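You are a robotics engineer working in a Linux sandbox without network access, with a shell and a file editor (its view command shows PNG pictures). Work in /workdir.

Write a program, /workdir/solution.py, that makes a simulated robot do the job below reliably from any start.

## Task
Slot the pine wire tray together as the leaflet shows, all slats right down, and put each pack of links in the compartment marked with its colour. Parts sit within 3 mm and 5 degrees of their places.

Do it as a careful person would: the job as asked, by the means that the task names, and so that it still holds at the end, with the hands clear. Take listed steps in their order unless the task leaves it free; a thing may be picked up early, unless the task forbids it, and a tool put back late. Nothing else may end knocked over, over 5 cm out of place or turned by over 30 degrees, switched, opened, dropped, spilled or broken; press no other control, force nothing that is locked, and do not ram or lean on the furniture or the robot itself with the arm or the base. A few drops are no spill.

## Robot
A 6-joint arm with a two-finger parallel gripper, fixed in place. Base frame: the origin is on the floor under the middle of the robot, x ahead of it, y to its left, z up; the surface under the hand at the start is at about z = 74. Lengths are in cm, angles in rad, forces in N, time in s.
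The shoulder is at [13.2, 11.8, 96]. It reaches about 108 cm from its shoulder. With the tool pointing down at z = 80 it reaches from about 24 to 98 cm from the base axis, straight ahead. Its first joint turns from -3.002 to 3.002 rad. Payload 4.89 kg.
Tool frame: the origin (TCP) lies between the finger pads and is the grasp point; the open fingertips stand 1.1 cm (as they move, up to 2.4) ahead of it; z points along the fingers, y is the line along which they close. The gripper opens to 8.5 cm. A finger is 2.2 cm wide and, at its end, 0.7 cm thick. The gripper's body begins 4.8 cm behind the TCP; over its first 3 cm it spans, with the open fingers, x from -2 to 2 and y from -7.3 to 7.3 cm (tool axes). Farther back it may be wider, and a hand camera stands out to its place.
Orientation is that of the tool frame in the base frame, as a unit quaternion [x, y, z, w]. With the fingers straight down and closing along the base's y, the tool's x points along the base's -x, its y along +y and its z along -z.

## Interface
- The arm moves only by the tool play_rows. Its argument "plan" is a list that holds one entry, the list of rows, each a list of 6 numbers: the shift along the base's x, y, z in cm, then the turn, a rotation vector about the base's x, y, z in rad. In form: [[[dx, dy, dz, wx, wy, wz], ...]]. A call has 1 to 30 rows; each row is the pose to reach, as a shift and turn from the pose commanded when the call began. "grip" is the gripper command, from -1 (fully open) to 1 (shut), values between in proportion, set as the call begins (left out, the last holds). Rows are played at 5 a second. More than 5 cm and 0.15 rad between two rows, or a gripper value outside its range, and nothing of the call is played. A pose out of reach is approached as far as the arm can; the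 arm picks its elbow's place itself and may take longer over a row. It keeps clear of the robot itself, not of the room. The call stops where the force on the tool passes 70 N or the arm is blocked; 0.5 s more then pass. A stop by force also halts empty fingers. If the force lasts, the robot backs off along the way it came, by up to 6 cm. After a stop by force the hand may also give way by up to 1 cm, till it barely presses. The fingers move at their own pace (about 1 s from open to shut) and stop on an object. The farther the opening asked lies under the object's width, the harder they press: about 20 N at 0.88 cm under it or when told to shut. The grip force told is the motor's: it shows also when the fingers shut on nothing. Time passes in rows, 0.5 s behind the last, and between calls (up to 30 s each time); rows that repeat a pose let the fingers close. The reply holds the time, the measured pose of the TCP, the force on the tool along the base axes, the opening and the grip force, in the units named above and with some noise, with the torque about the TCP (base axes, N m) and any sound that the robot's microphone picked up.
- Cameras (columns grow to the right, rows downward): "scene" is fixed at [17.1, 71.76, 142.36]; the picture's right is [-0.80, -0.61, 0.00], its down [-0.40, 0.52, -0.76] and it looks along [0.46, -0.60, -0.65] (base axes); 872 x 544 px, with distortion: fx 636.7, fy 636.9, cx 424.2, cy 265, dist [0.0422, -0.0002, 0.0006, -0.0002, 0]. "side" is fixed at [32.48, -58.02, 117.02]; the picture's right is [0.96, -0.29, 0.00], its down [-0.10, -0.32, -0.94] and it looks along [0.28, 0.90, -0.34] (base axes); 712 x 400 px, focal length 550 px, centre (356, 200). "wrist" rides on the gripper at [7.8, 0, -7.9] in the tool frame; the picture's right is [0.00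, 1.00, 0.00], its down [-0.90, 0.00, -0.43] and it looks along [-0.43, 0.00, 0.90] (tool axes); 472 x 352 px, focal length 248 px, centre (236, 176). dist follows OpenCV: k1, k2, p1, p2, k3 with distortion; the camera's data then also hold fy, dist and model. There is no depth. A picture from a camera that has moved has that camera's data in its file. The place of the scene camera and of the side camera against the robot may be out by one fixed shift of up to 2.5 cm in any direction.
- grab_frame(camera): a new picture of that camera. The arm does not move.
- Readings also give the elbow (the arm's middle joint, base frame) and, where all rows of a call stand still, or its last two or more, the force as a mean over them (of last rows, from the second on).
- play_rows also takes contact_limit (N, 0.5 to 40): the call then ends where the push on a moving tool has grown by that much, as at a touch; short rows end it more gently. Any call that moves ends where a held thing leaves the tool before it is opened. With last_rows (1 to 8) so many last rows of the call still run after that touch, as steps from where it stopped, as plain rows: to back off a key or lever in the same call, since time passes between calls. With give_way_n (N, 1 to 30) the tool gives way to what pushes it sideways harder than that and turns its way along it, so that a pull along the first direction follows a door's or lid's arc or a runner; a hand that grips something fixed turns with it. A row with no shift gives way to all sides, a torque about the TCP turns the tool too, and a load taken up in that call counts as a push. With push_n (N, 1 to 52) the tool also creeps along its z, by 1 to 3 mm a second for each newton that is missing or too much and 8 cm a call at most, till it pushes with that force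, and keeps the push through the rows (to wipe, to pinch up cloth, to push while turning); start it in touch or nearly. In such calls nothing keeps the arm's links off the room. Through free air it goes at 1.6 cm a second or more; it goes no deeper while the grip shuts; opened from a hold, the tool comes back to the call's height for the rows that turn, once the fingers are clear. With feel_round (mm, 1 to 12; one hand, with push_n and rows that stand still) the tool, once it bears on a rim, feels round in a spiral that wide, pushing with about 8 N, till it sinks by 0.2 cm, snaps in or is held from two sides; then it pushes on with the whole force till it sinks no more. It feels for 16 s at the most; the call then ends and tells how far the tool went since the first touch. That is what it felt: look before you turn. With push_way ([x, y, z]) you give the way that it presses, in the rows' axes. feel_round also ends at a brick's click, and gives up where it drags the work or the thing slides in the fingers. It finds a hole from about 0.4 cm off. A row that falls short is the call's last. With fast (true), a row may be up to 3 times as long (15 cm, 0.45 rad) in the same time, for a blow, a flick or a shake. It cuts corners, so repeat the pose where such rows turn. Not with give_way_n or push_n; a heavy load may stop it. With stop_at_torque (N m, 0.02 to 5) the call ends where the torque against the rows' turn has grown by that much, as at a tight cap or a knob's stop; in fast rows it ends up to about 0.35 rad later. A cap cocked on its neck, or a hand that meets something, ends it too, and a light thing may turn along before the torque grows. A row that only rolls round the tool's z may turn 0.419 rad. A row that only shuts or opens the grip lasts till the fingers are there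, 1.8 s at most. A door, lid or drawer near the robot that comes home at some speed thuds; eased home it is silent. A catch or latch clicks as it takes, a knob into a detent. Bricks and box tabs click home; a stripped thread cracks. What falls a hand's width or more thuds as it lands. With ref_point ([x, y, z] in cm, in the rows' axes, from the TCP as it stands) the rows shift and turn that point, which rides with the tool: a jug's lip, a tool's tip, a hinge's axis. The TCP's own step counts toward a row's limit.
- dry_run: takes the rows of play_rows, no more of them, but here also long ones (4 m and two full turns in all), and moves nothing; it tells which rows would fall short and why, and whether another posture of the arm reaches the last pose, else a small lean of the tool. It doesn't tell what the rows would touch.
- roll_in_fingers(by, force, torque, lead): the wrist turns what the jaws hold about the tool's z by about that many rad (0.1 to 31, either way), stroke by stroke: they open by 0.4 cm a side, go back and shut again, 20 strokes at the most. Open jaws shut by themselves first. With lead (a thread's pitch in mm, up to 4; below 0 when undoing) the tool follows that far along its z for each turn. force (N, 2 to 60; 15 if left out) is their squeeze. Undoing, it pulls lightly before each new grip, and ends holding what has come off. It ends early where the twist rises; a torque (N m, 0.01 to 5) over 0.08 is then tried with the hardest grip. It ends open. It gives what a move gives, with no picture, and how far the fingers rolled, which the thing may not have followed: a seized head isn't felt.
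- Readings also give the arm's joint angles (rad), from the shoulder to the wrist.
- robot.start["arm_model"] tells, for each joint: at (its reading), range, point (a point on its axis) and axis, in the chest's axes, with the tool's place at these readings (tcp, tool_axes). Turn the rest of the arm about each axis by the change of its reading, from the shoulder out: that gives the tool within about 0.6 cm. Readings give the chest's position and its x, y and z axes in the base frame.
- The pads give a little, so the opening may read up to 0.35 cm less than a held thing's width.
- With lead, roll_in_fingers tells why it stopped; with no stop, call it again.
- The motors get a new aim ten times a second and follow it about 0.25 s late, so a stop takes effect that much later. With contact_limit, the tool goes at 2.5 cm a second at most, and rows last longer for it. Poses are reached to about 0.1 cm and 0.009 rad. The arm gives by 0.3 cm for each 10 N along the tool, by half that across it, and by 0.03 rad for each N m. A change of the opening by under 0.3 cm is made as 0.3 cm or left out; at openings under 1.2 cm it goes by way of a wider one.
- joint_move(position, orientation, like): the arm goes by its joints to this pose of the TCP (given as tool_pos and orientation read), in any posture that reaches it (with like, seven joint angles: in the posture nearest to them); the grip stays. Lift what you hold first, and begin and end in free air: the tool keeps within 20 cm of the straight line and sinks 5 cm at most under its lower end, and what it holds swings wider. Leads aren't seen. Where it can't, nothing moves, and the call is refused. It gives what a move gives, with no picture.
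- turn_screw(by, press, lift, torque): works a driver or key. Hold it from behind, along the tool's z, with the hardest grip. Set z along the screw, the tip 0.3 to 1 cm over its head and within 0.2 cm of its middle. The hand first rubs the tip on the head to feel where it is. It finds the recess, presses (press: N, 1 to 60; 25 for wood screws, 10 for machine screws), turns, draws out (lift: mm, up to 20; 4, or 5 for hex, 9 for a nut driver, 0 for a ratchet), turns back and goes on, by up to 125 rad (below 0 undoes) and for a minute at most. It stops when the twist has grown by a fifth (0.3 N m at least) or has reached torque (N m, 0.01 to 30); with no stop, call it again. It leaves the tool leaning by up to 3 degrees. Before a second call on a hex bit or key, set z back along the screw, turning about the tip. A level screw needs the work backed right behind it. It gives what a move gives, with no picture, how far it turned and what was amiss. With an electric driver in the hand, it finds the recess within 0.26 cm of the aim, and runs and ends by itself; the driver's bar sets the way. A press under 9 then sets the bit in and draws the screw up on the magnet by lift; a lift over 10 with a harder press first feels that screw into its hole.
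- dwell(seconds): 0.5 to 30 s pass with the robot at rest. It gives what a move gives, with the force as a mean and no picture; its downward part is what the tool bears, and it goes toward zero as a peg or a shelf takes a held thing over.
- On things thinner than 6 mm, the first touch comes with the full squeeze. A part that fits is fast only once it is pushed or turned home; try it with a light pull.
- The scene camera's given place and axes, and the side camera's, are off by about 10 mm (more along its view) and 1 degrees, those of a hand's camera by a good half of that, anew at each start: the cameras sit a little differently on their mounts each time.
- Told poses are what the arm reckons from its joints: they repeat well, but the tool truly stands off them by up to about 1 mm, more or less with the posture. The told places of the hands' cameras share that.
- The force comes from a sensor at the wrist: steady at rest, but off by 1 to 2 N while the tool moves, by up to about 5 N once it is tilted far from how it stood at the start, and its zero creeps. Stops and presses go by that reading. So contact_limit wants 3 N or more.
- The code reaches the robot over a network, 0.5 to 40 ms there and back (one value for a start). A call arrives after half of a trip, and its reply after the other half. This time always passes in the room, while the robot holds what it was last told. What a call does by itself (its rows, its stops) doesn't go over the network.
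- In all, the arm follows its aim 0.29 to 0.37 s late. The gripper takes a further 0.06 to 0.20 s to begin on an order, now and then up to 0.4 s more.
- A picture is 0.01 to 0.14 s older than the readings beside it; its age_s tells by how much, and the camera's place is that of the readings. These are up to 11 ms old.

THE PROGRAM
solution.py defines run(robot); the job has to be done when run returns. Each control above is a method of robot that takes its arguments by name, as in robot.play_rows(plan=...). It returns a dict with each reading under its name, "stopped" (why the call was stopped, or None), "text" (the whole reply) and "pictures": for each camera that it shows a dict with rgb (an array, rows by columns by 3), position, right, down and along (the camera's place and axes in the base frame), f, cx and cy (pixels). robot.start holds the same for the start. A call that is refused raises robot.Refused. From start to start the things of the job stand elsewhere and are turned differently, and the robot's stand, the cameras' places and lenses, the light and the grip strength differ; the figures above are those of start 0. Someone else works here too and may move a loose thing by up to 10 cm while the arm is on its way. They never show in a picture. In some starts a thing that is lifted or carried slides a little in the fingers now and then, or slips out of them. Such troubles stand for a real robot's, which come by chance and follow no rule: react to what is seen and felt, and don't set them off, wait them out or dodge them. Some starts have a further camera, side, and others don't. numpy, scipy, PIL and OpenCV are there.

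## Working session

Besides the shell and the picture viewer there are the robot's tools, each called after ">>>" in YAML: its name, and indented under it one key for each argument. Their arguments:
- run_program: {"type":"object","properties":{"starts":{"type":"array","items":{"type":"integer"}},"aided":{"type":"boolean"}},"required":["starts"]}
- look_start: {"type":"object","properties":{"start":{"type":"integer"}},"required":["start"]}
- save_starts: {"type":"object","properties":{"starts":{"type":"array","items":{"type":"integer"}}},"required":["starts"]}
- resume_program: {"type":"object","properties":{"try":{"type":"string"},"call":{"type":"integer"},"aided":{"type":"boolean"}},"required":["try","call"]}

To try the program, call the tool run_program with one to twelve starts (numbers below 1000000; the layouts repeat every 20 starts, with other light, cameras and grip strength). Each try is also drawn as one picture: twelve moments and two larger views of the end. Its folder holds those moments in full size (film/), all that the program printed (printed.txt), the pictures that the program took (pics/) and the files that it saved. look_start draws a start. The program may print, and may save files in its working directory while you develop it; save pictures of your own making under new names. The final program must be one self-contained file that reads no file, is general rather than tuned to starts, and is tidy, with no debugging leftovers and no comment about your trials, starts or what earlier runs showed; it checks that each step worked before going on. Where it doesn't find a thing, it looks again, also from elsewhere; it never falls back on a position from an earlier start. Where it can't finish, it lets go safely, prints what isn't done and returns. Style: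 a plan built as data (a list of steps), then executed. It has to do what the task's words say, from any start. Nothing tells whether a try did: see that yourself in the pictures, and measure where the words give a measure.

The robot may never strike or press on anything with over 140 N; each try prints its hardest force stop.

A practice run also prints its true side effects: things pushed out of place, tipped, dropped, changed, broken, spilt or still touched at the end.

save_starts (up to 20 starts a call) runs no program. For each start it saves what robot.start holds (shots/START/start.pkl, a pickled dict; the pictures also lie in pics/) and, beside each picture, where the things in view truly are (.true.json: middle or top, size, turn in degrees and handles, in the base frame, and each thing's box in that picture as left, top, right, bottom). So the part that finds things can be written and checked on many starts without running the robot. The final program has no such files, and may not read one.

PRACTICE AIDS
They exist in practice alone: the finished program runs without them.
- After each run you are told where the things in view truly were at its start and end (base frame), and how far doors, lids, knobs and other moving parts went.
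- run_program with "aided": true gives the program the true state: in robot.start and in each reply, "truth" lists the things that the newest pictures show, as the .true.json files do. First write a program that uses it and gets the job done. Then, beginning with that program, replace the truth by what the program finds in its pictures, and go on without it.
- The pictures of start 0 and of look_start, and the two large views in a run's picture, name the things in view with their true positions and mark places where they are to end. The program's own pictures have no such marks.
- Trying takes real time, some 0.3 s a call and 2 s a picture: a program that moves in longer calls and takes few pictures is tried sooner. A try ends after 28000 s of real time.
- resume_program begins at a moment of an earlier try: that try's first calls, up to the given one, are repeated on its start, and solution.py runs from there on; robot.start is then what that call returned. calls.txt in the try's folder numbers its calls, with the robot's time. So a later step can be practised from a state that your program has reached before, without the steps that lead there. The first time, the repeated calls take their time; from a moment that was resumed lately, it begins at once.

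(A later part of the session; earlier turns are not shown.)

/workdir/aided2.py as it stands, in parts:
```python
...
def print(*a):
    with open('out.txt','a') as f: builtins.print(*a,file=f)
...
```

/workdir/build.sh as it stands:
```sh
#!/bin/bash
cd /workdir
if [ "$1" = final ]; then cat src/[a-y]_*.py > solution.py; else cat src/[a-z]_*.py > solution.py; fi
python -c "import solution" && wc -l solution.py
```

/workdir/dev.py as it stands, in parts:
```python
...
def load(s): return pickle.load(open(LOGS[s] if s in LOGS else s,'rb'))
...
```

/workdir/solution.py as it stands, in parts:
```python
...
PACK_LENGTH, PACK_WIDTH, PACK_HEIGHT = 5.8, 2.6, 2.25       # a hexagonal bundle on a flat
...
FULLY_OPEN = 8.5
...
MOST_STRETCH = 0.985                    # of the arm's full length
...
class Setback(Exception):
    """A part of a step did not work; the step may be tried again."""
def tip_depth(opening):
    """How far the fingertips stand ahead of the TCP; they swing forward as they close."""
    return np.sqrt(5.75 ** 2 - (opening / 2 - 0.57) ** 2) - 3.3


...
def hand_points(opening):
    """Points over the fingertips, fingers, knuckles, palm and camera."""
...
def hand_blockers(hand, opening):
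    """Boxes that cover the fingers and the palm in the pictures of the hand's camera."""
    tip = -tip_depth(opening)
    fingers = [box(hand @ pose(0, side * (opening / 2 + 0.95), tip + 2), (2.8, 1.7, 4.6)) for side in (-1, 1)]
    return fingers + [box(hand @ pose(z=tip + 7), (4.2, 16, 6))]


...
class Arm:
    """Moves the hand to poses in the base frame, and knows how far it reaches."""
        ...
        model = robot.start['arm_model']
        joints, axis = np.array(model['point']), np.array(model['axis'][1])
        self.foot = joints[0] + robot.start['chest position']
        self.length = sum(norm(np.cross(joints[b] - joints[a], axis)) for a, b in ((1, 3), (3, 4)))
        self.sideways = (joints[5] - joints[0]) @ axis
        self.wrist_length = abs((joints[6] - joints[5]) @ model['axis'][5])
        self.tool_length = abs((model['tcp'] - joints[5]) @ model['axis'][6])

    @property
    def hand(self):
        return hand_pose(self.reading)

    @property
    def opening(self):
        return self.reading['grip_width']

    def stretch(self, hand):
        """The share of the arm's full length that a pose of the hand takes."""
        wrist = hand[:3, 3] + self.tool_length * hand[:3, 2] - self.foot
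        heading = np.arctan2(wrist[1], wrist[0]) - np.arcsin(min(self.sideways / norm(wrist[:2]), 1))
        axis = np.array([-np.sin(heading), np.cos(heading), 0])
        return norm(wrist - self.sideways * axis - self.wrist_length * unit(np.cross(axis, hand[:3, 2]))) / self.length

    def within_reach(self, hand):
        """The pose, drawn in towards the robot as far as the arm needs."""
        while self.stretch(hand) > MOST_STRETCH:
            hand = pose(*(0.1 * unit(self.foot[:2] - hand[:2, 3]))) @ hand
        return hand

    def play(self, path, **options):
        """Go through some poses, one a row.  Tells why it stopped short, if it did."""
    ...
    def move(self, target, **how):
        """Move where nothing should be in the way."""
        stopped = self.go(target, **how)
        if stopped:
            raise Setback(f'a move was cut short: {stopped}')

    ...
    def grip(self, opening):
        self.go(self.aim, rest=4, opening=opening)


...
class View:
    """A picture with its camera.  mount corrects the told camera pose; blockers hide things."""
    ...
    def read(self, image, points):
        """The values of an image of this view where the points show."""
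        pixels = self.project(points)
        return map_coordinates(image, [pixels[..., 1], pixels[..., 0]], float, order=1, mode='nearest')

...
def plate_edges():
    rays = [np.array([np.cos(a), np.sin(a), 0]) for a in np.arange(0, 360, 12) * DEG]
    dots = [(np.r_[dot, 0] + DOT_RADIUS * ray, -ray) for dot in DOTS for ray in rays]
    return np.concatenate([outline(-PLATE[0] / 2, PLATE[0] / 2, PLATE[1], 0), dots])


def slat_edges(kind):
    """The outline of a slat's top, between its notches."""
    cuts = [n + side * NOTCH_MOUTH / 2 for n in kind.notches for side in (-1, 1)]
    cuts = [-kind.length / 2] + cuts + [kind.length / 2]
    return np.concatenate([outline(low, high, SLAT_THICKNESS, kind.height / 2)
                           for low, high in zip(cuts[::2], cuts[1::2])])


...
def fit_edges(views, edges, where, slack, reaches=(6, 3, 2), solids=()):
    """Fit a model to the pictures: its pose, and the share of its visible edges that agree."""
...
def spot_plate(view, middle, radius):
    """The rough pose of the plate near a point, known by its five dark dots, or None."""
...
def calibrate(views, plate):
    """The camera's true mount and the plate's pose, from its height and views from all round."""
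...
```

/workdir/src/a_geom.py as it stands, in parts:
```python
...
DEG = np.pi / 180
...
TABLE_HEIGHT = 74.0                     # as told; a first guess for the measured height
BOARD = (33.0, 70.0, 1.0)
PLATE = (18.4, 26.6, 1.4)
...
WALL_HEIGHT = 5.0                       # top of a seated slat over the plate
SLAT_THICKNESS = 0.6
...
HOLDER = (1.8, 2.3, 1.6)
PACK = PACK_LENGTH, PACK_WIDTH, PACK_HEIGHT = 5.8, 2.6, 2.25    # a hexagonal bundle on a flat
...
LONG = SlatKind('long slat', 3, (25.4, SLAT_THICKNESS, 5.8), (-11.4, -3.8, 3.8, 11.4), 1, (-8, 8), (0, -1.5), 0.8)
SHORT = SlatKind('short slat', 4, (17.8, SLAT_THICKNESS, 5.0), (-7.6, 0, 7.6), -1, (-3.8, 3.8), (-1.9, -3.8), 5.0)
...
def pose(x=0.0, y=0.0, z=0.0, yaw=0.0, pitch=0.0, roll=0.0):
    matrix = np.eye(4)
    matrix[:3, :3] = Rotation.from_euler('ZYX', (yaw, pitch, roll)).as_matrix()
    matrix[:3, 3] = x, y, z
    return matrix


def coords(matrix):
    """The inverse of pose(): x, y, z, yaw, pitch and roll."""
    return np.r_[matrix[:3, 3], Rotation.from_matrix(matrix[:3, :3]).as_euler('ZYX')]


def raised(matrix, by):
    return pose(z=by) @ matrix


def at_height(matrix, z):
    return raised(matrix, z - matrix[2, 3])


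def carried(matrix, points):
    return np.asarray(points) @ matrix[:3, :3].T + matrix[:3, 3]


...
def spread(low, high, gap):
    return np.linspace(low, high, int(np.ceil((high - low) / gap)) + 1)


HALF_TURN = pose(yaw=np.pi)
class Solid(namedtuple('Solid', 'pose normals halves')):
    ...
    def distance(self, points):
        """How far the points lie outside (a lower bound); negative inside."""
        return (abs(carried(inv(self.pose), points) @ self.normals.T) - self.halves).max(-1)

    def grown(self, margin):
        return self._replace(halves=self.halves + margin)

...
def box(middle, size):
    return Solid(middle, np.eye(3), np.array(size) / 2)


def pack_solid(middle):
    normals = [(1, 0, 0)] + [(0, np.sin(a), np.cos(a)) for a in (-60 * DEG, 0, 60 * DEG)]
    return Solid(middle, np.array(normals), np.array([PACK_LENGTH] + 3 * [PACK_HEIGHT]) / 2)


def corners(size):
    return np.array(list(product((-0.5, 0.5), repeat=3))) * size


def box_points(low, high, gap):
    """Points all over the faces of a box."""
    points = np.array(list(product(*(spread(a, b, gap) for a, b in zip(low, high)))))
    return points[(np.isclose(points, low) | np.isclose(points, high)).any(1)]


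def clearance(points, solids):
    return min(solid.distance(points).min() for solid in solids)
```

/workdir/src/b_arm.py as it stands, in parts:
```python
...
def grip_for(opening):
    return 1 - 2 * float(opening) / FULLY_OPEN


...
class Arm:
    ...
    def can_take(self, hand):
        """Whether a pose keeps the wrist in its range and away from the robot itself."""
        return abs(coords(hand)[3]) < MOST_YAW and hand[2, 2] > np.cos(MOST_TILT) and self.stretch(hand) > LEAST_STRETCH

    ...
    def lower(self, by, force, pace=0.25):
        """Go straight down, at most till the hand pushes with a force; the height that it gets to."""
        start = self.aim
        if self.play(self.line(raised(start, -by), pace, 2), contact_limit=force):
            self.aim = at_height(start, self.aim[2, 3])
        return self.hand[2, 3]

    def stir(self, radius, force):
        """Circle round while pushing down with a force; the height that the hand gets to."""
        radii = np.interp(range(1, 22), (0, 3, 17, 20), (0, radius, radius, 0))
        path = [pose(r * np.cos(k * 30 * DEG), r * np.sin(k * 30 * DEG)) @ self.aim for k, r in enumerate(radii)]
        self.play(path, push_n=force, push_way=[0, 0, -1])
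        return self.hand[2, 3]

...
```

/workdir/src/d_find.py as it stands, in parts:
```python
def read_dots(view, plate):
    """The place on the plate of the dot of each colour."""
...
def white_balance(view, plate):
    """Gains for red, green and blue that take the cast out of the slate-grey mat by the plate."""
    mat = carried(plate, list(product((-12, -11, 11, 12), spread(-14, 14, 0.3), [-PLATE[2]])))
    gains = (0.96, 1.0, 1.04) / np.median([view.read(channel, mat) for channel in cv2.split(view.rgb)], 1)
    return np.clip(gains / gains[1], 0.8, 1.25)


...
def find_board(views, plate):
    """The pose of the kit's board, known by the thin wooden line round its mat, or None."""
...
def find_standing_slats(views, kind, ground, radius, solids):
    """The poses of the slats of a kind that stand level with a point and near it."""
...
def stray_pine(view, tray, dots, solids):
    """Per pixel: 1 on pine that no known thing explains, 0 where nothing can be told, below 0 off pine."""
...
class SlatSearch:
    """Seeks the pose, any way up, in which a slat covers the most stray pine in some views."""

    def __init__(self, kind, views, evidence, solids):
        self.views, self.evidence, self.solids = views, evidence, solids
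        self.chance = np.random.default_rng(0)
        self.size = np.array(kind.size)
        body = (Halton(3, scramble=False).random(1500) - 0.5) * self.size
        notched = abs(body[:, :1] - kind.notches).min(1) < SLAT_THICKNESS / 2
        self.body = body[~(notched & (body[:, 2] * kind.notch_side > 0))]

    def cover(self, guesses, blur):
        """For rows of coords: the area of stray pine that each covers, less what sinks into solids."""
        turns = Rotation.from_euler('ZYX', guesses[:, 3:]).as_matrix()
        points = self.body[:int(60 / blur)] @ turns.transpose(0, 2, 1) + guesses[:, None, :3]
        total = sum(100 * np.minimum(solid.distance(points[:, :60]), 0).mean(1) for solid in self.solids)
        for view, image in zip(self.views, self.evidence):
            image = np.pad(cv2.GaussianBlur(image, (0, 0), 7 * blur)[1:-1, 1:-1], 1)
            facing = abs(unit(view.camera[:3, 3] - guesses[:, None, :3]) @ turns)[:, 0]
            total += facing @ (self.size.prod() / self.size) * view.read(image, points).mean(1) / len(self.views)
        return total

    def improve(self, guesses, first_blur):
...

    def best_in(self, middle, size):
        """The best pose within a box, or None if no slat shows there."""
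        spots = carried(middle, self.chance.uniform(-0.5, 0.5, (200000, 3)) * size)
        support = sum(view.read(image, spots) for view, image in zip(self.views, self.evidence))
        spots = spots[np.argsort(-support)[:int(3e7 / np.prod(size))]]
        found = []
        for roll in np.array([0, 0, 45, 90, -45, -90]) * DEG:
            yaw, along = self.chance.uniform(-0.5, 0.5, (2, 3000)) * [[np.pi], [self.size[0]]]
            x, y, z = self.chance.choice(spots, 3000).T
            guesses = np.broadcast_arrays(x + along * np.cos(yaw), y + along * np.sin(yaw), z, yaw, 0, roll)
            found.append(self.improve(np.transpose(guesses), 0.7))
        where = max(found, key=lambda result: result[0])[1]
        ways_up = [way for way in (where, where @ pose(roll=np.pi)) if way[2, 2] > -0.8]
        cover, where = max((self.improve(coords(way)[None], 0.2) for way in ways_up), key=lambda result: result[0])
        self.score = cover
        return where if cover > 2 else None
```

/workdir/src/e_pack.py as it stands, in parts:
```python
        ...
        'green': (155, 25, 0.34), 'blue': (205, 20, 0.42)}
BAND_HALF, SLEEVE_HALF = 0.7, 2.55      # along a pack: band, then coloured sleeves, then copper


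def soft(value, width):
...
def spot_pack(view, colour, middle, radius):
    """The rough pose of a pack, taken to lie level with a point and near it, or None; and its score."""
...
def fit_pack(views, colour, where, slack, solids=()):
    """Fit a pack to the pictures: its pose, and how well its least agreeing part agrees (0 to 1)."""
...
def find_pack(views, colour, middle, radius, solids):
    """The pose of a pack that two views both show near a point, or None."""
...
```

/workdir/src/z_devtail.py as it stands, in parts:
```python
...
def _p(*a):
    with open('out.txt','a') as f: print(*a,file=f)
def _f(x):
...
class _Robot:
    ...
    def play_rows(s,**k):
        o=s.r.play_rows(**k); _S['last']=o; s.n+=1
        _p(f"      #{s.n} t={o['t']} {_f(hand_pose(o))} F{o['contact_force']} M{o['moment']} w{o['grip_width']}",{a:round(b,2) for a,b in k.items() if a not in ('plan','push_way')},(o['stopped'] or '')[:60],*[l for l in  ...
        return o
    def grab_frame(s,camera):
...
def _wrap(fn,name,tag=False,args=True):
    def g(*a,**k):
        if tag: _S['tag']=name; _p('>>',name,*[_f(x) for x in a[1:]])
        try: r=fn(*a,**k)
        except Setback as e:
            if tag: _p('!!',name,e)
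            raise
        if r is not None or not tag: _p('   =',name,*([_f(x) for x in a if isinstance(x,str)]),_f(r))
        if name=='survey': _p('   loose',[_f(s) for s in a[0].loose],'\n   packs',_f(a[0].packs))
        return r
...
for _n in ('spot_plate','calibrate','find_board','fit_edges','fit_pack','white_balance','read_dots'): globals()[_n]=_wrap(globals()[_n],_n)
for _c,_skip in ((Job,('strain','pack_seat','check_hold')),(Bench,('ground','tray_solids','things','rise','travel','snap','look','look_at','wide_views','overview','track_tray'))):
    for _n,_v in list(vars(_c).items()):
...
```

```bash
cd /workdir && python - <<'E'
p='src/d_find.py'; s=open(p).read()
s=s.replace('''    def __init__(self, kind, views, evidence, solids):
        self.views, self.evidence, self.solids = views, evidence, solids''','''    def __init__(self, kind, views, evidence, solids, region):
        self.views, self.evidence, self.solids, self.region = views, evidence, solids, region''')
s=s.replace("points[:, :60]","points[:, :40]")
s=s.replace("        return total\n","        return total - 20 * np.maximum(self.region.distance(guesses[:, :3]), 0)\n")
s=s.replace('''    def best_in(self, middle, size):
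        """The best pose within a box, or None if no slat shows there."""
        spots = carried(middle, self.chance.uniform(-0.5, 0.5, (200000, 3)) * size)''','''    def best(self):
        """The best pose within the region, or None if no slat shows there."""
        halves = self.region.halves
        spots = carried(self.region.pose, self.chance.uniform(-halves, halves, (int(50 * halves.prod()), 3)))''')
s=s.replace("[:int(3e7 / np.prod(size))]","[:900]").replace("        self.score = cover\n","")
open(p,'w').write(s)
E
cat > src/f_bench.py <<'E'
# ------------------------------------------------------------------------ the bench, as seen

FLAT = (0.5, 0.5, 0, 0.03, 0, 0)        # slack of a thing that can only slide on a level top

Slat = namedtuple('Slat', 'kind pose')


class Bench:
    """What is known of where everything stands, and the looking that keeps it true."""

    def __init__(self, robot, arm):
        self.robot, self.arm = robot, arm
        self.mount, self.gains = np.eye(4), 1.0
        self.tray = pose(z=TABLE_HEIGHT + BOARD[2] + PLATE[2])
        self.board = None
        self.dots = {}
        self.holders = []
        self.standing = []              # slats that stand upright on the board
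        self.strays = []                # slats that have come to rest in any other way
        self.seated = []                # slats in the tray, in the tray's frame
        self.packs = {}

    def ground(self):
        """The board and the table."""
        return [box(raised(self.board, -BOARD[2] / 2), BOARD), box(raised(self.board, -BOARD[2] - 5), (300, 300, 10))]

    def tray_solids(self):
        """The plate and then the seated slats."""
        plate = box(raised(self.tray, -PLATE[2] / 2), PLATE)
        return [plate] + [box(self.tray @ seat, kind.size) for kind, seat in self.seated]

    def woodwork(self):
        return self.tray_solids() + self.holders + [box(at, kind.size) for kind, at in self.standing + self.strays]

    def things(self):
        return self.woodwork() + [pack_solid(where) for where in self.packs.values()]

    def over_tray(self, where):
        return self.tray_solids()[0].lies_under(where)

    def rise(self, hang=4.5):
        """Lift the hand till what hangs under its TCP clears everything; the height needed."""
        height = max(self.tray[2, 3] + WALL_HEIGHT, *(solid.top for solid in self.woodwork())) + hang + 1.5
        if self.arm.aim[2, 3] < height - 0.1:
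            self.arm.move(self.arm.within_reach(at_height(self.arm.aim, height)), pace=2.0)
        return height

    def travel(self, hand, hang=4.5, **how):
        """Take the hand over everything to a pose, or to a safe height above it."""
        height = max(hand[2, 3], self.rise(hang))
        self.arm.move(self.arm.within_reach(at_height(hand, height)), rest=2, **how)

    def snap(self):
        picture = self.robot.grab_frame(camera='wrist')['pictures']['wrist']
        return View(picture, self.mount, self.gains, hand_blockers(self.arm.hand, self.arm.opening))

    def look(self, hand):
        self.travel(hand, pace=4.0, grip=grip_for(FULLY_OPEN))
        return self.snap()

    def look_at(self, where, height, places):
        """Views along a thing's length, with the hand over it and at places ahead and aside."""
        x, y, z, yaw = coords(where)[:4]
        rows = [[pose(x, y, z, yaw + turn) @ pose(*place, height) for place in places]
                for turn in (-np.pi, 0, np.pi) if abs(yaw + turn) < 110 * DEG]
        hands = min(rows, key=lambda row: max(map(self.arm.stretch, row)))
        farthest = max(hands, key=self.arm.stretch)
        return [self.look(self.arm.within_reach(farthest) @ inv(farthest) @ hand) for hand in hands]

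    def wide_views(self):
        """Views in which to seek the plate: the fixed cameras first, then from here and there."""
        for y in (None, 0, 30, -30, 55):
            if y is not None:
                yield self.look(pose(52, y, TABLE_HEIGHT + 38))
            for camera in self.robot.start['pictures']:
                if camera != 'wrist':
                    yield View(self.robot.grab_frame(camera=camera)['pictures'][camera])

    def find_plate(self):
        for view in self.wide_views():
            rough = spot_plate(view, (60, 0, self.tray[2, 3]), 70)
            if rough is not None:
                x, y, z = *rough[:2, 3], self.tray[2, 3]
                near = spot_plate(self.look(pose(x - 5, y, z + 24)), (x, y, z), 15)
                if near is not None:
                    self.tray = near
                    return
        raise Setback('the floor plate was not found')

    def calibrate_camera(self):
        middle = self.tray[:3, 3]
        views = [self.look(pose(*middle, yaw * DEG) @ pose(ahead, 0, height))
                 for yaw, ahead, height in ((0, 2, 12), (-90, 1, 19), (90, 2, 12), (90, 1, 20), (0, -3, 24))]
        result = calibrate(views, self.tray)
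        if result is None:
            raise Setback('the views of the floor plate do not agree')
        self.mount, self.tray = result
        views[-1].camera = views[-1].told @ self.mount
        self.gains = white_balance(views[-1], self.tray)
        self.dots = read_dots(views[-1], self.tray)

    def track_tray(self, view, search=False):
        """Follow the tray, which lies loose on the board; with search, also if it has moved far."""
        edges = [plate_edges()]
        for kind, seat in self.seated:
            top = slat_edges(kind)
            edges.append(np.stack([carried(seat, top[:, 0]), top[:, 1] @ seat[:3, :3].T], 1))
        for reaches in ((5, 2), (24, 12, 6, 3, 2)):
            where, agreeing = fit_edges([view], np.concatenate(edges), self.tray, FLAT, reaches, self.things())
            if agreeing > 0.45:
                self.tray = where
                return
        rough = spot_plate(view, self.tray[:3, 3], 12) if search else None
        if rough is None:
            raise Setback('the tray is not where it was')
        same_way_round = rough[:3, 0] @ self.tray[:3, 0] > 0
        self.tray = at_height(rough if same_way_round else rough @ HALF_TURN, self.tray[2, 3])
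        self.track_tray(view)

    def survey(self):
        """Look the whole board over and note every loose slat and every pack."""
        x, y, z = self.tray[:3, 3]
        self.rise(hang=12)
        views = [self.look(pose(x + dx, y + dy, z + 24))
                 for dx, dy in ((-6, 0), (-6, -24), (-18, -17), (-18, 0), (-18, 17), (-6, 24))]
        if self.board is None:
            self.board = find_board(views, self.tray)
            if self.board is None:
                raise Setback('the board was not found')
        self.strays, self.packs = [], {}
        self.track_tray(self.look(pose(x + 3, y, z + 22)) if self.holders else views[0], search=True)
        self.standing = [Slat(kind, where) for kind in (LONG, SHORT)
                         for where in find_standing_slats(views, kind, self.board[:3, 3], 42, self.tray_solids())]
        self.holders = self.holders or [box(where @ pose(along, 0, (HOLDER[2] - kind.size[2]) / 2), HOLDER)
                                        for kind, where in self.standing for along in kind.holders]
        for kind in (LONG, SHORT):
            for _ in range(kind.count - sum(slat.kind == kind for slat in self.standing + self.seated)):
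                where = self.find_stray(views, kind, box(raised(self.board, 5), (BOARD[0], BOARD[1] + 10, 12)))
                if where is not None:
                    self.strays.append(Slat(kind, where))
        for colour in self.dots:
            sightings = [spot_pack(view, colour, raised(self.board, PACK_HEIGHT / 2)[:3, 3], 42) for view in views]
            ranked = np.argsort([-score for _, score in sightings])[:2]
            rough = sightings[ranked[0]][0]
            if rough is not None:
                self.note_pack([views[k] for k in ranked], colour, rough, 6)

    def find_stray(self, views, kind, region):
        dots = [dot for colour, dot in self.dots.items() if colour != 'white']
        evidence = [stray_pine(view, self.tray, dots, self.woodwork()) for view in views]
        return SlatSearch(kind, views, evidence, self.ground() + self.woodwork(), region).best()

    def locate_stray(self, kind, rough):
        """The pose of a stray slat, from a closer look all round it."""
        views = self.look_at(rough, 20, ((-5, -9), (6, -9), (0, 0), (6, 9), (-5, 9)))
        where = self.find_stray(views, kind, box(rough, kind.size).grown(3))
        if where is None:
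            raise Setback(f'the {kind.name} is not where it was')
        return where

    def locate_slat(self, kind):
        """Take the standing slat of a kind that is nearest to the tray off the list; its exact pose."""
        self.standing.sort(key=lambda slat: (slat.kind != kind, norm((slat.pose - self.tray)[:2, 3])))
        if not self.standing or self.standing[0].kind != kind:
            raise Setback(f'no {kind.name} was found')
        rough = self.standing.pop(0).pose
        views = self.look_at(rough, 11, [(0, 0)])
        where, agreeing = fit_edges(views, slat_edges(kind), rough, FLAT, solids=self.things())
        if agreeing < 0.6:
            raise Setback(f'the {kind.name} is not where it was')
        return where

    def measure_pack(self, views, colour, rough, radius):
        """The pose of a pack near a place, or None; on the top under it, unless it is clearly higher."""
        where = find_pack(views, colour, rough[:3, 3], radius, self.tray_solids())
        if where is not None and where[2, 3] < self.rest_height(where) + 0.18:
            where = at_height(where, self.rest_height(where))
            where, _ = fit_pack(views, colour, where, LYING, self.tray_solids())
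        return where

    def rest_height(self, where):
        """The height of the middle of a pack that lies flat at a place."""
        tops = [solid.top for solid in self.tray_solids()[:1] + self.ground() if solid.lies_under(where)]
        return max(tops) + PACK_HEIGHT / 2

    def note_pack(self, views, colour, rough, radius):
        exact = self.measure_pack(views, colour, rough, radius)
        self.packs[colour] = rough if exact is None else exact

    def locate_pack(self, colour):
        """Take a pack off the list; its exact pose.  Its neighbours are measured with it."""
        if colour not in self.packs:
            raise Setback(f'the {colour} pack was not found')
        rough = self.packs.pop(colour)
        aside = 2.5 if self.over_tray(rough) else 5
        views = self.look_at(rough, 12, ((6, -aside), (6, aside)))
        where = self.measure_pack(views, colour, rough, 12)
        if where is None or norm((where - rough)[:2, 3]) > 3:
            raise Setback(f'the {colour} pack is not where it was')
        for other, near in self.packs.items():
            if norm((near - where)[:2, 3]) < 10 and not self.over_tray(near):
                self.note_pack(views, other, near, 12)
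        return where


E
cat > src/g_job.py <<'E'
# ---------------------------------------------------------------------------------- the work

# held: the thing's pose in the hand; width: its size between the pads; opening: of the open fingers.
Grasp = namedtuple('Grasp', 'size held width opening')
# A grasp as chosen for a thing: how awkward it is, the hand's pose, and the seat as it is then turned.
Choice = namedtuple('Choice', 'strain grasp hand seat')
LEANS = np.array([0, -5, 5, -10, 10, -15, 15, -20, 20]) * DEG
EASY = 0.15                             # the most strain of a grasp that is as good as any
SCOOP_TILT = 45 * DEG


def face_grasps(kind, places, openings):
    """Grasps of a slat by its faces, the handiest first; leaning the hand adds reach."""
    return [Grasp(kind.size, inv(pose(along, 0, kind.size[2] / 2 - 0.9, pitch=lean)), SLAT_THICKNESS, opening)
            for lean in LEANS for along in places for opening in openings]


def edge_grasps(kind, places):
    """Grasps of a slat that lies flat, either way up, by its long edges."""
    width = kind.size[2]
    return [Grasp(kind.size, inv(pose(along, roll=side * 90 * DEG) @ pose(z=tip_depth(width) - depth)), width, width + gap)
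            for depth in (0.8, 0.25) for gap in (1.4, 0.7) for along in places for side in (-1, 1)]


def pack_side_grasps():
    return [Grasp(PACK, inv(pose(along, pitch=lean) @ pose(z=2.05)), PACK_WIDTH, opening)
            for lean in LEANS[:7] for along in (0, -0.8, 0.8) for opening in (3.6, 3.1)]


def pack_end_grasps():
    return [Grasp(PACK, inv(pose(z=tip_depth(PACK_LENGTH) + tips, yaw=90 * DEG)), PACK_LENGTH, opening)
            for tips in (-0.6, 0.1) for opening in (7.0, 6.4)]


class Handler:
    """Takes things up, carries them and puts them down."""

    def __init__(self, robot):
        self.arm = Arm(robot)
        self.bench = Bench(robot, self.arm)
        self.load = None                # the grasp of what the hand holds

    def strain(self, hand, opening, solids, wanted):
        """0 for a pose of the hand that is in easy reach and clear by wanted cm; else how bad it is."""
        if not self.arm.can_take(hand):
            return np.inf
        room = clearance(carried(hand, hand_points(opening)), solids)
        return max(wanted - room, 0) + 20 * max(self.arm.stretch(raised(hand, 5)) - MOST_STRETCH, 0)

    def choose_grasp(self, where, grasps, seat=None):
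        """The best way to take a thing, and then to put it on a seat in the tray, either way round."""
        solids, tray = self.bench.ground() + self.bench.things(), self.bench.tray_solids()
        choices = []
        for rank, grasp in enumerate(grasps):
            for hand in (where @ inv(grasp.held), where @ HALF_TURN @ inv(grasp.held)):
                taking = self.strain(hand, grasp.opening, solids, 0.25) + 0.05 * rank / len(grasps)
                for goal in [None] if seat is None else [seat, seat @ HALF_TURN]:
                    end = hand if goal is None else self.bench.tray @ goal @ inv(grasp.held)
                    putting = 0 if goal is None else self.strain(raised(end, 1), grasp.opening, tray, 0.1)
                    turning = abs(coords(hand)[3]) + abs(coords(end)[3] - coords(hand)[3])
                    choices.append(Choice(taking + putting + 0.0005 * turning, grasp, hand, goal))
        return min(choices, key=lambda choice: choice.strain)

    def approach(self, choice):
        if choice.strain > 0.9:
            raise Setback('there is no room for the fingers')
        near = choice.hand @ pose(z=4.5)
        self.bench.travel(near, grip=grip_for(choice.grasp.opening))
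        self.arm.move(near, pace=2.0, rest=2)

    def pick(self, choice):
        """Go in over a thing as far as there is room, close the fingers on it and lift it a little."""
        arm, grasp = self.arm, choice.grasp
        swing = tip_depth(grasp.width) - tip_depth(grasp.opening)
        arm.move(choice.hand @ pose(z=0.7), pace=1.0, contact_limit=6)
        depth = arm.lower(0.7 + swing, 4) - choice.hand[2, 3]
        if swing > 0.15:
            arm.move(raised(arm.aim, swing))
        self.close_on(grasp._replace(held=raised(grasp.held, -depth - swing * (swing > 0.15))))
        arm.move(raised(arm.aim, 3), pace=1.0)

    def close_on(self, grasp):
        self.arm.grip(0)
        if not -0.45 < self.arm.opening - grasp.width < 0.25:
            self.release(grasp.opening)
            raise Setback('the fingers did not close on it as they should')
        self.load = grasp

    def check_hold(self):
        if self.arm.opening < self.load.width / 2:
            raise Setback('it slipped out of the fingers')

    def carry_over(self, place):
        """Carry the load gently till it hangs over a place; the hand's pose that would put it there."""
        hand = place @ inv(self.load.held)
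        hang = max(at[2, 3] - carried(at @ self.load.held, corners(self.load.size))[:, 2].min()
                   for at in (self.arm.aim, hand))
        self.bench.travel(hand, hang, pace=1.2)
        self.check_hold()
        return hand

    def release(self, opening):
        """Open the fingers and draw them up off what they held."""
        self.arm.grip(opening)
        self.load = None
        self.arm.move(self.arm.aim @ pose(z=4.5), pace=1.5)

    def free_place(self):
        """The nearest patch of the board with room for the load and the hand."""
        grasp, board, things = self.load, self.bench.board, self.bench.things()
        flat = grasp.width == grasp.size[2] and grasp.size != PACK
        rest = (pose(z=SLAT_THICKNESS / 2, roll=np.sign(grasp.held[2, 1]) * 90 * DEG) if flat else
                pose(z=grasp.size[2] / 2))
        half = np.array(grasp.size) / 2
        body = np.concatenate([box_points(-half, half, 1), carried(inv(grasp.held), hand_points(grasp.opening)[::7])])
        places = []
        for x, y, yaw in product(spread(-12, 12, 2), spread(-32, 32, 2), np.arange(4) * 90 * DEG):
            place = board @ pose(x, y, yaw=yaw) @ rest
            hand = place @ inv(grasp.held)
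            on_board = box(board, (*BOARD[:2], 20)).distance(carried(place, corners(grasp.size))).max() < -1
            if on_board and self.arm.can_take(hand) and self.arm.stretch(raised(hand, 5)) < MOST_STRETCH:
                room = min(clearance(carried(place, body), things), clearance(place[:3, 3], things) - half[1] - 1.2)
                places.append((min(room, 2) - 0.01 * norm((hand - self.arm.aim)[:2, 3]), place))
        return max(places, key=lambda option: option[0])[1]

    def set_down(self, place=None):
        """Put the load down by touch, on a free patch unless a place is given; the place."""
        place = self.free_place() if place is None else place
        hand = self.carry_over(place)
        self.arm.move(raised(hand, 2.5), pace=1.5, contact_limit=6)
        self.arm.lower(3.5, 6)
        self.release(self.load.opening)
        return place

    def recover(self):
        """Get back to an empty hand above everything."""
        if self.load and self.arm.opening > self.load.width / 2:
            try:
                self.set_down()
            except Setback:
                if self.load and self.arm.opening > self.load.width / 2:
                    self.arm.lower(self.arm.aim[2, 3] - self.bench.board[2, 3], 5, pace=0.5)
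                    self.release(self.load.opening)
        self.load = None
        self.bench.rise()


class Job(Handler):
    """The steps of the plan.  Each one checks its result and raises Setback if it is not right."""

    def feel_height(self, depth, force):
        """Lower the shut fingers till they push with a force, and lift them again; the tips' height."""
        start = self.arm.aim
        self.arm.lower(depth, force)
        height = carried(self.arm.hand, hand_points(0))[:, 2].min()
        self.arm.move(start)
        return height

    def find_kit(self):
        bench = self.bench
        bench.find_plate()
        over = pose(*bench.tray[:3, 3]) @ pose(-3.8, 0, tip_depth(0) + 3)
        bench.travel(over, grip=grip_for(0))
        self.arm.move(over, contact_limit=6)
        height = self.feel_height(5, 4)
        if height < bench.tray[2, 3] - 1.8:
            raise Setback('the floor plate was not felt where it was seen')
        bench.tray = at_height(bench.tray, height)
        bench.calibrate_camera()
        bench.survey()

    def scoop_hands(self, kind, edge):
        """The hand's poses that lift the top edge of a slat which lies out over an edge of the board.

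        The edge's frame has y pointing outward.  The slat turns about its bottom edge till it lies
        on the lower finger.
        """
        height = kind.size[2]
        in_hand = inv(pose(0, 1.1, 0.55 - tip_depth(2.2)))
        return [edge @ pose(0, height * np.cos(tilt) - height / 2 - 0.9, height * np.sin(tilt), roll=-SCOOP_TILT) @ in_hand
                for tilt in np.linspace(0, SCOOP_TILT, 12)]

    def lay_over_edge(self, kind):
        """Lay a slat held by its edges so that its top edge juts out from the board; that edge's frame."""
        bench, grasp = self.bench, self.load
        edges = ([pose(-BOARD[0] / 2, y, yaw=90 * DEG) for y in spread(-28, 28, 2)]
                 + [pose(x, BOARD[1] / 2) for x in spread(-8, 2, 2)])
        flat = pose(0, -0.9, SLAT_THICKNESS / 2, roll=-90 * DEG)
        flat = flat if grasp.held[2, 1] < 0 else flat @ HALF_TURN
        half, things = np.array(kind.size) / 2, bench.things()

        def awkward(edge):
            hands = self.scoop_hands(kind, edge)
            return (max(1 - clearance(carried(edge @ flat, box_points(-half, half, 0.5)), things), 0)
                    + self.strain(edge @ flat @ inv(grasp.held), grasp.opening, things, 0.5)
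                    + sum(self.strain(hand, 2.2, things, 0.5) for hand in (hands[0], hands[-1]))
                    + 0.1 * abs(self.arm.stretch(hands[0]) - 0.6))

        edge = min((bench.board @ edge for edge in edges), key=awkward)
        place = self.set_down(edge @ flat)
        return edge, place

    def scoop(self, kind, edge):
        """Get a finger under the jutting top edge of a flat slat, tilt it up and take it by its faces."""
        arm, hands = self.arm, self.scoop_hands(kind, edge)
        outside = edge @ pose(0, 2, 0.6) @ inv(edge) @ hands[0]
        self.bench.travel(outside, grip=grip_for(2.2))
        arm.move(outside, pace=1.0, contact_limit=6)
        arm.move(raised(outside, -0.6), pace=0.3, contact_limit=6)
        arm.move(hands[0], pace=0.3, contact_limit=6)
        arm.play(hands)
        held = inv(pose(z=kind.size[2] / 2 - 0.55 + tip_depth(SLAT_THICKNESS)))
        self.close_on(Grasp(kind.size, held, SLAT_THICKNESS, 1.8))

    def stand_up(self, kind, rough):
        """Take a stray slat and stand it on the board."""
        bench = self.bench
        places = sorted(spread(-6, 6, 2), key=abs)
        where = bench.locate_stray(kind, rough)
        choice = self.choose_grasp(where, face_grasps(kind, places, (3.0, 1.8)) + edge_grasps(kind, places))
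        self.approach(choice)
        self.pick(choice)
        if choice.grasp.width > SLAT_THICKNESS:
            edge, place = self.lay_over_edge(kind)
            where = bench.locate_stray(kind, place)
            if abs((inv(place) @ where)[2, 3]) > 0.5 or where[:3, 2] @ place[:3, 2] < 0.9:
                bench.strays.append(Slat(kind, where))
                return
            self.scoop(kind, edge)
        self.set_down()
        bench.survey()

    def over_seat(self, seat):
        """Look at the tray under the load; the hand's pose that puts the load on a seat."""
        self.check_hold()
        view = self.bench.snap()
        view.blockers.append(box(self.arm.hand @ self.load.held, self.load.size).grown(0.2))
        self.bench.track_tray(view)
        return self.bench.tray @ seat @ inv(self.load.held)

    def gauge_slat(self, kind, seat):
        """Touch the held slat down beside its slot, which tells how deep it hangs in the fingers."""
        beside = raised(self.over_seat(pose(-1, -1) @ seat), kind.travel)
        self.arm.move(raised(beside, 1.5), pace=1.5, contact_limit=6)
        slid = self.arm.lower(2.3, 6, pace=0.3) - beside[2, 3]
        self.load = self.load._replace(held=inv(beside) @ raised(beside @ self.load.held, -slid))
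        self.arm.move(raised(self.arm.aim, 0.5))

    def slot_slat(self, kind, seat):
        arm, bench = self.arm, self.bench
        for _ in range(4):
            if bench.strays:
                self.stand_up(*bench.strays.pop())
        choice = self.choose_grasp(bench.locate_slat(kind), face_grasps(kind, kind.grips, [1.8]), seat)
        self.approach(choice)
        self.pick(choice)
        self.carry_over(bench.tray @ pose(-1, -1) @ choice.seat)
        self.gauge_slat(kind, choice.seat)
        home = self.over_seat(choice.seat)
        arm.move(raised(home, kind.travel + 0.4), pace=1.0, rest=2)
        height = arm.lower(kind.travel + 0.7, 8, pace=0.3)
        for radius in (0.12, 0.25, 0.38):
            if height > home[2, 3] + 0.25:
                height = arm.stir(radius, 8)
        self.check_hold()
        if height > home[2, 3] + 0.25:
            raise Setback(f'the {kind.name} did not go into its slot')
        self.release(1.6)
        arm.grip(0)
        if abs(self.feel_height(3.5, 15) - bench.tray[2, 3] - WALL_HEIGHT) > 0.15:
            raise Setback(f'the {kind.name} is not right down')
        bench.seated.append(Slat(kind, seat))

    def pack_seat(self, colour):
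        return pose(*self.bench.dots[colour], PACK_HEIGHT / 2, 90 * DEG)

    def pack_in_place(self, colour):
        """Look straight into a compartment: whether its pack lies on its dot."""
        bench, seat = self.bench, self.pack_seat(colour)
        view, = bench.look_at(bench.tray @ seat, 11, [(7, 0)])
        bench.track_tray(view)
        where, agreeing = fit_pack([view], colour, bench.tray @ seat, LYING, bench.tray_solids())
        bench.packs[colour] = where
        off = coords(inv(bench.tray @ seat) @ where)
        return agreeing > 0.4 and norm(off[:2]) < 0.24 and abs(off[3]) < 4 * DEG

    def take_pack(self, colour, seat):
        """Pick a pack up; its seat as it is now turned, or None if it is not held fit for that."""
        bench = self.bench
        where = bench.locate_pack(colour)
        choice = self.choose_grasp(where, pack_side_grasps(), seat)
        if choice.strain > EASY and not bench.over_tray(where):
            choice = self.choose_grasp(where, pack_end_grasps() + pack_side_grasps())
        self.approach(choice)
        now, agreeing = fit_pack([bench.snap()], colour, where, LYING, bench.tray_solids())
        if agreeing < 0.15 or norm((now - where)[:3, 3]) > 0.4:
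            raise Setback(f'the {colour} pack has moved')
        self.pick(choice)
        lay_flat = where[2, 3] < bench.rest_height(where) + 0.1 and self.arm.opening > PACK_WIDTH - 0.15
        return choice.seat if lay_flat else None

    def stock_pack(self, colour):
        arm, bench = self.arm, self.bench
        for _ in range(4):
            seat = self.take_pack(colour, self.pack_seat(colour))
            if seat is None:
                bench.packs[colour] = self.set_down()
                continue
            self.carry_over(bench.tray @ seat)
            home = self.over_seat(seat)
            arm.move(raised(home, WALL_HEIGHT + 0.8), pace=1.0)
            if arm.lower(WALL_HEIGHT + 1, 4, pace=0.4) > home[2, 3] + 1:
                raise Setback(f'the {colour} pack did not go into its compartment')
            self.release(3.05)
            if self.pack_in_place(colour):
                return
        raise Setback(f'the {colour} pack does not lie on its dot')

    def stand_clear(self):
        x, y, z = self.bench.tray[:3, 3]
        self.bench.travel(pose(x - 15, y, z + 24), grip=grip_for(FULLY_OPEN))


# ---------------------------------------------------------------------------------- the plan

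Step = namedtuple('Step', 'what action arguments')
ATTEMPTS = 5


def build_plan():
    """The leaflet's order: long slats, end slats, inner slats and then the packs."""
    plan = [Step('find the kit', Job.find_kit, ())]
    plan += [Step(f'slot in the {name} long slat', Job.slot_slat,
                  (LONG, pose(x, 0, WALL_HEIGHT - LONG.size[2] / 2, 90 * DEG)))
             for name, x in (('far', 7.6), ('middle', 0.0), ('near', -7.6))]
    plan += [Step(f'slot in the {name} short slat', Job.slot_slat, (SHORT, pose(0, y, WALL_HEIGHT - SHORT.size[2] / 2)))
             for name, y in (('left end', 11.4), ('right end', -11.4), ('left inner', 3.8), ('right inner', -3.8))]
    plan += [Step(f'put in the {colour} pack', Job.stock_pack, (colour,))
             for colour in ('white', 'yellow', 'red', 'green', 'black', 'blue')]
    return plan + [Step('stand clear', Job.stand_clear, ())]


def carry_out(job, step):
    """Try a step till it works, looking the bench over after each setback; whether it did."""
    for attempt in range(ATTEMPTS):
        try:
            job.recover()
            if attempt and job.bench.holders:
                job.bench.survey()
            step.action(job, *step.arguments)
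            return True
        except Setback as setback:
            print(f'{step.what}: {setback}')
    return False


def run(robot):
    job, plan = Job(robot), build_plan()
    for number, step in enumerate(plan):
        if not carry_out(job, step):
            job.recover()
            print('Not done:', '; '.join(later.what for later in plan[number:]))
            return
    print('The tray is slotted together and stocked.')
E
rm src/f_job.py
python - <<'E'
p='/workdir/src/a_geom.py'; s=open(p).read()
s=s.replace('''    def grown(self''','''    @property
    def top(self):
        """The height of a box's highest corner."""
        return self.pose[2, 3] + abs(self.pose[2, :3]) @ self.halves

    def lies_under(self, where):
        return self.distance(at_height(where, self.pose[2, 3])[:3, 3]) < 0

    def grown(self''')
open(p,'w').write(s)
p='/workdir/src/e_pack.py'; s=open(p).read()
s=s.replace("then copper\n","then copper\nLYING = (1, 1, 0, 0.3, 0, 0)            # slack of a pack that lies on a known top\n")
open(p,'w').write(s)
p='/workdir/src/z_devtail.py'; s=open(p).read()
s=s.replace("_p('   loose',[_f(s) for s in a[0].loose],","_p('   standing',[_f(s[1]) for s in a[0].standing],'\\n   strays',[_f(s) for s in a[0].strays],")
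s=s.replace("((Job,('strain','pack_seat','check_hold')),(Bench,('ground',","((Handler,('strain','check_hold','recover')),(Job,('pack_seat','scoop_hands')),(Bench,('woodwork','over_tray','rest_height','note_pack','measure_pack','ground',")
s=s.replace("if r is not None or not tag:","if (r is not None or not tag) and not (name=='fit_edges' and _S['tag']=='survey' and r[1]<.7) and not (name=='fit_pack' and _S['tag'] in ('survey','find_stray')):")
s=s.replace("_p('   =',name,*([_f(x) for x in a if isinstance(x,str)]),_f(r))","_p('   =',name,*([_f(x) for x in a if isinstance(x,str)]),_f(r))")
s=s.replace("(o['stopped'] or '')[:60]","('STOP '+o['stopped'][16:45] if o['stopped'] else '')")
s=s.replace("{a:round(b,2) for a,b","{a[:4]:round(b,2) for a,b")
open(p,'w').write(s)
E
cat > exp2.py <<'E'

# deliberate offsets at the slot
_offs=iter([(0.2,0,0),(0.0,0.3,0),(0.15,-0.2,0.8),(0.2,0,0),(0,0.25,0),(-0.3,0.1,0),(0.15,-0.15,1.0)])
_gs=Job.gauge_slat
def _g(self,kind,seat):
    _gs(self,kind,seat); o=next(_offs,(0,0,0)); _p('OFFSET',o)
    self.load=self.load._replace(held=self.load.held@pose(o[0],o[1],0,o[2]*DEG))
Job.gauge_slat=_g
E
./build.sh && cat exp2.py >> solution.py
```

```text
1315 solution.py
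```

>>> run_program:
  starts: [1,8]
  aided: true

```text
start 1: the program ran to its end; ended at 933 s after 465 calls; force stops 0; side effects: none; picture: runs/012_start1/film.png
truly, at the start (base frame, cm): long notched slat middle [69.5, 41.0, 77.9], turned 0.0 degrees; long notched slat middle [69.5, 45.5, 77.9], turned 0.0 degrees; long notched slat middle [69.5, 50.0, 77.9], turned 0.0 degrees; short notched slat middle [69.5, 3.0, 77.5], turned -90.0 degrees; short notched slat middle [69.5, -1.0, 77.5], turned -90.0 degrees; short notched slat middle [69.5, -5.0, 77.5], turned -90.0 degrees; short notched slat middle [69.5, -9.0, 77.5], turned -90.0 degrees; red link pack middle [57.5, 18.5, 76.1], turned 0.0 degrees; blue link pack middle [53.1, 34.8, 76.1], turned 55.0 degrees; black link pack middle [51.3, 22.0, 75.1], turned 83.0 degrees; green link pack middle [57.5, 8.5, 76.1], turned 0.0 degrees; white link pack middle [57.5, 28.5, 76.1], turned 0.0 degrees; yellow link pack middle [57.5, 13.5, 76.1], turned 0.0 degrees; grooved pine floor middle [73.0, 21.0, 75.7], turned -90.0 degrees; tray kit board middle [69.5, 21.0, 75.3], turned -90.0 degrees
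truly, at the end (base frame, cm): long notched slat middle [81.4, 21.2, 78.5], turned 89.0 degrees; long notched slat middle [73.8, 21.4, 78.5], turned 89.0 degrees; long notched slat middle [66.2, 21.5, 78.5], turned -91.0 degrees; short notched slat middle [74.0, 32.8, 78.9], turned -91.0 degrees; short notched slat middle [73.5, 10.0, 78.9], turned -91.0 degrees; short notched slat middle [73.9, 25.2, 78.9], turned -91.0 degrees; short notched slat middle [73.7, 17.6, 78.9], turned -91.0 degrees; red link pack middle [77.8, 28.8, 77.5], turned 89.0 degrees; blue link pack middle [77.6, 21.2, 77.5], turned 89.0 degrees; black link pack middle [77.5, 13.6, 77.5], turned 89.0 degrees; green link pack middle [70.3, 29.0, 77.5], turned 89.0 degrees; white link pack middle [70.1, 21.4, 77.5], turned 89.0 degrees; yellow link pack middle [69.8, 13.8, 77.5], turned 89.0 degrees; tray kit board middle [69.5, 21.0, 75.3], turned -90.0 degrees; grooved pine floor middle [73.8, 21.3, 75.7], turned -91.0 degrees
slot in the left inner short slat: the short slat did not go into its slot
slot in the left inner short slat: the short slat is not where it was
The tray is slotted together and stocked.
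sim t 933.2 pics 97 real 981

start 8: the program ran to its end; ended at 643 s after 310 calls; force stops 0; side effects: none; picture: runs/012_start8/film.png
truly, at the start (base frame, cm): long notched slat middle [84.5, 46.0, 77.9], turned 0.0 degrees; long notched slat middle [84.5, 50.5, 77.9], turned 0.0 degrees; long notched slat middle [84.5, 55.0, 77.9], turned 0.0 degrees; short notched slat middle [84.5, 8.0, 77.5], turned -90.0 degrees; short notched slat middle [84.5, 4.0, 77.5], turned -90.0 degrees; short notched slat middle [84.5, 0.0, 77.5], turned -90.0 degrees; short notched slat middle [84.5, -4.0, 77.5], turned -90.0 degrees; red link pack middle [72.5, 23.5, 76.1], turned 0.0 degrees; blue link pack middle [70.5, 41.1, 76.1], turned 75.0 degrees; black link pack middle [72.5, 28.5, 76.1], turned 0.0 degrees; green link pack middle [72.5, 13.5, 76.1], turned 0.0 degrees; white link pack middle [72.5, 33.5, 76.1], turned 0.0 degrees; yellow link pack middle [65.1, 20.3, 75.1], turned -106.0 degrees
truly, at the end (base frame, cm): long notched slat middle [72.7, -2.8, 78.2], turned -90.0 degrees; long notched slat middle [88.8, 25.4, 78.5], turned -90.0 degrees; long notched slat middle [81.4, 25.5, 78.5], turned -90.0 degrees; short notched slat middle [80.4, -14.2, 77.6], turned 90.0 degrees; short notched slat middle [80.2, 8.6, 79.1], turned 90.0 degrees; short notched slat middle [82.4, 50.0, 77.5], turned 0.0 degrees; short notched slat middle [84.5, -4.0, 77.5], turned -90.0 degrees; red link pack middle [72.5, 23.5, 76.1], turned 0.0 degrees; blue link pack middle [70.5, 41.1, 76.1], turned 75.0 degrees; black link pack middle [72.5, 28.5, 76.1], turned 0.0 degrees; green link pack middle [72.5, 13.5, 76.1], turned 0.0 degrees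; white link pack middle [72.5, 33.5, 76.1], turned 0.0 degrees; yellow link pack middle [65.1, 20.3, 75.1], turned -106.0 degrees; tray kit board middle [84.5, 26.0, 75.3], turned -90.0 degrees; grooved pine floor middle [88.8, 25.5, 75.7], turned -90.0 degrees; blue work t-shirt middle [117.3, 57.4, 79.0], its own corners (two of the hem, then the upper outer ends) [[127.2, 53.1, 74.6], [124.0, 55.0, 74.5], [127.0, 61.4, 77.4], [127.0, 60.0, 74.8]], the middle of its top edge [111.4, 59.6, 82.2], 12% lying open
slot in the left inner short slat: the short slat did not go into its slot
slot in the left inner short slat: the tray is not where it was
slot in the left inner short slat: the tray is not where it was
slot in the left inner short slat: the tray is not where it was
slot in the left inner short slat: the tray is not where it was
Not done: slot in the left inner short slat; slot in the right inner short slat; put in the white pack; put in the yellow pack; put in the red pack; put in the green pack; put in the black pack; put in the blue pack; stand clear
sim t 642.7 pics 66 real 713
```

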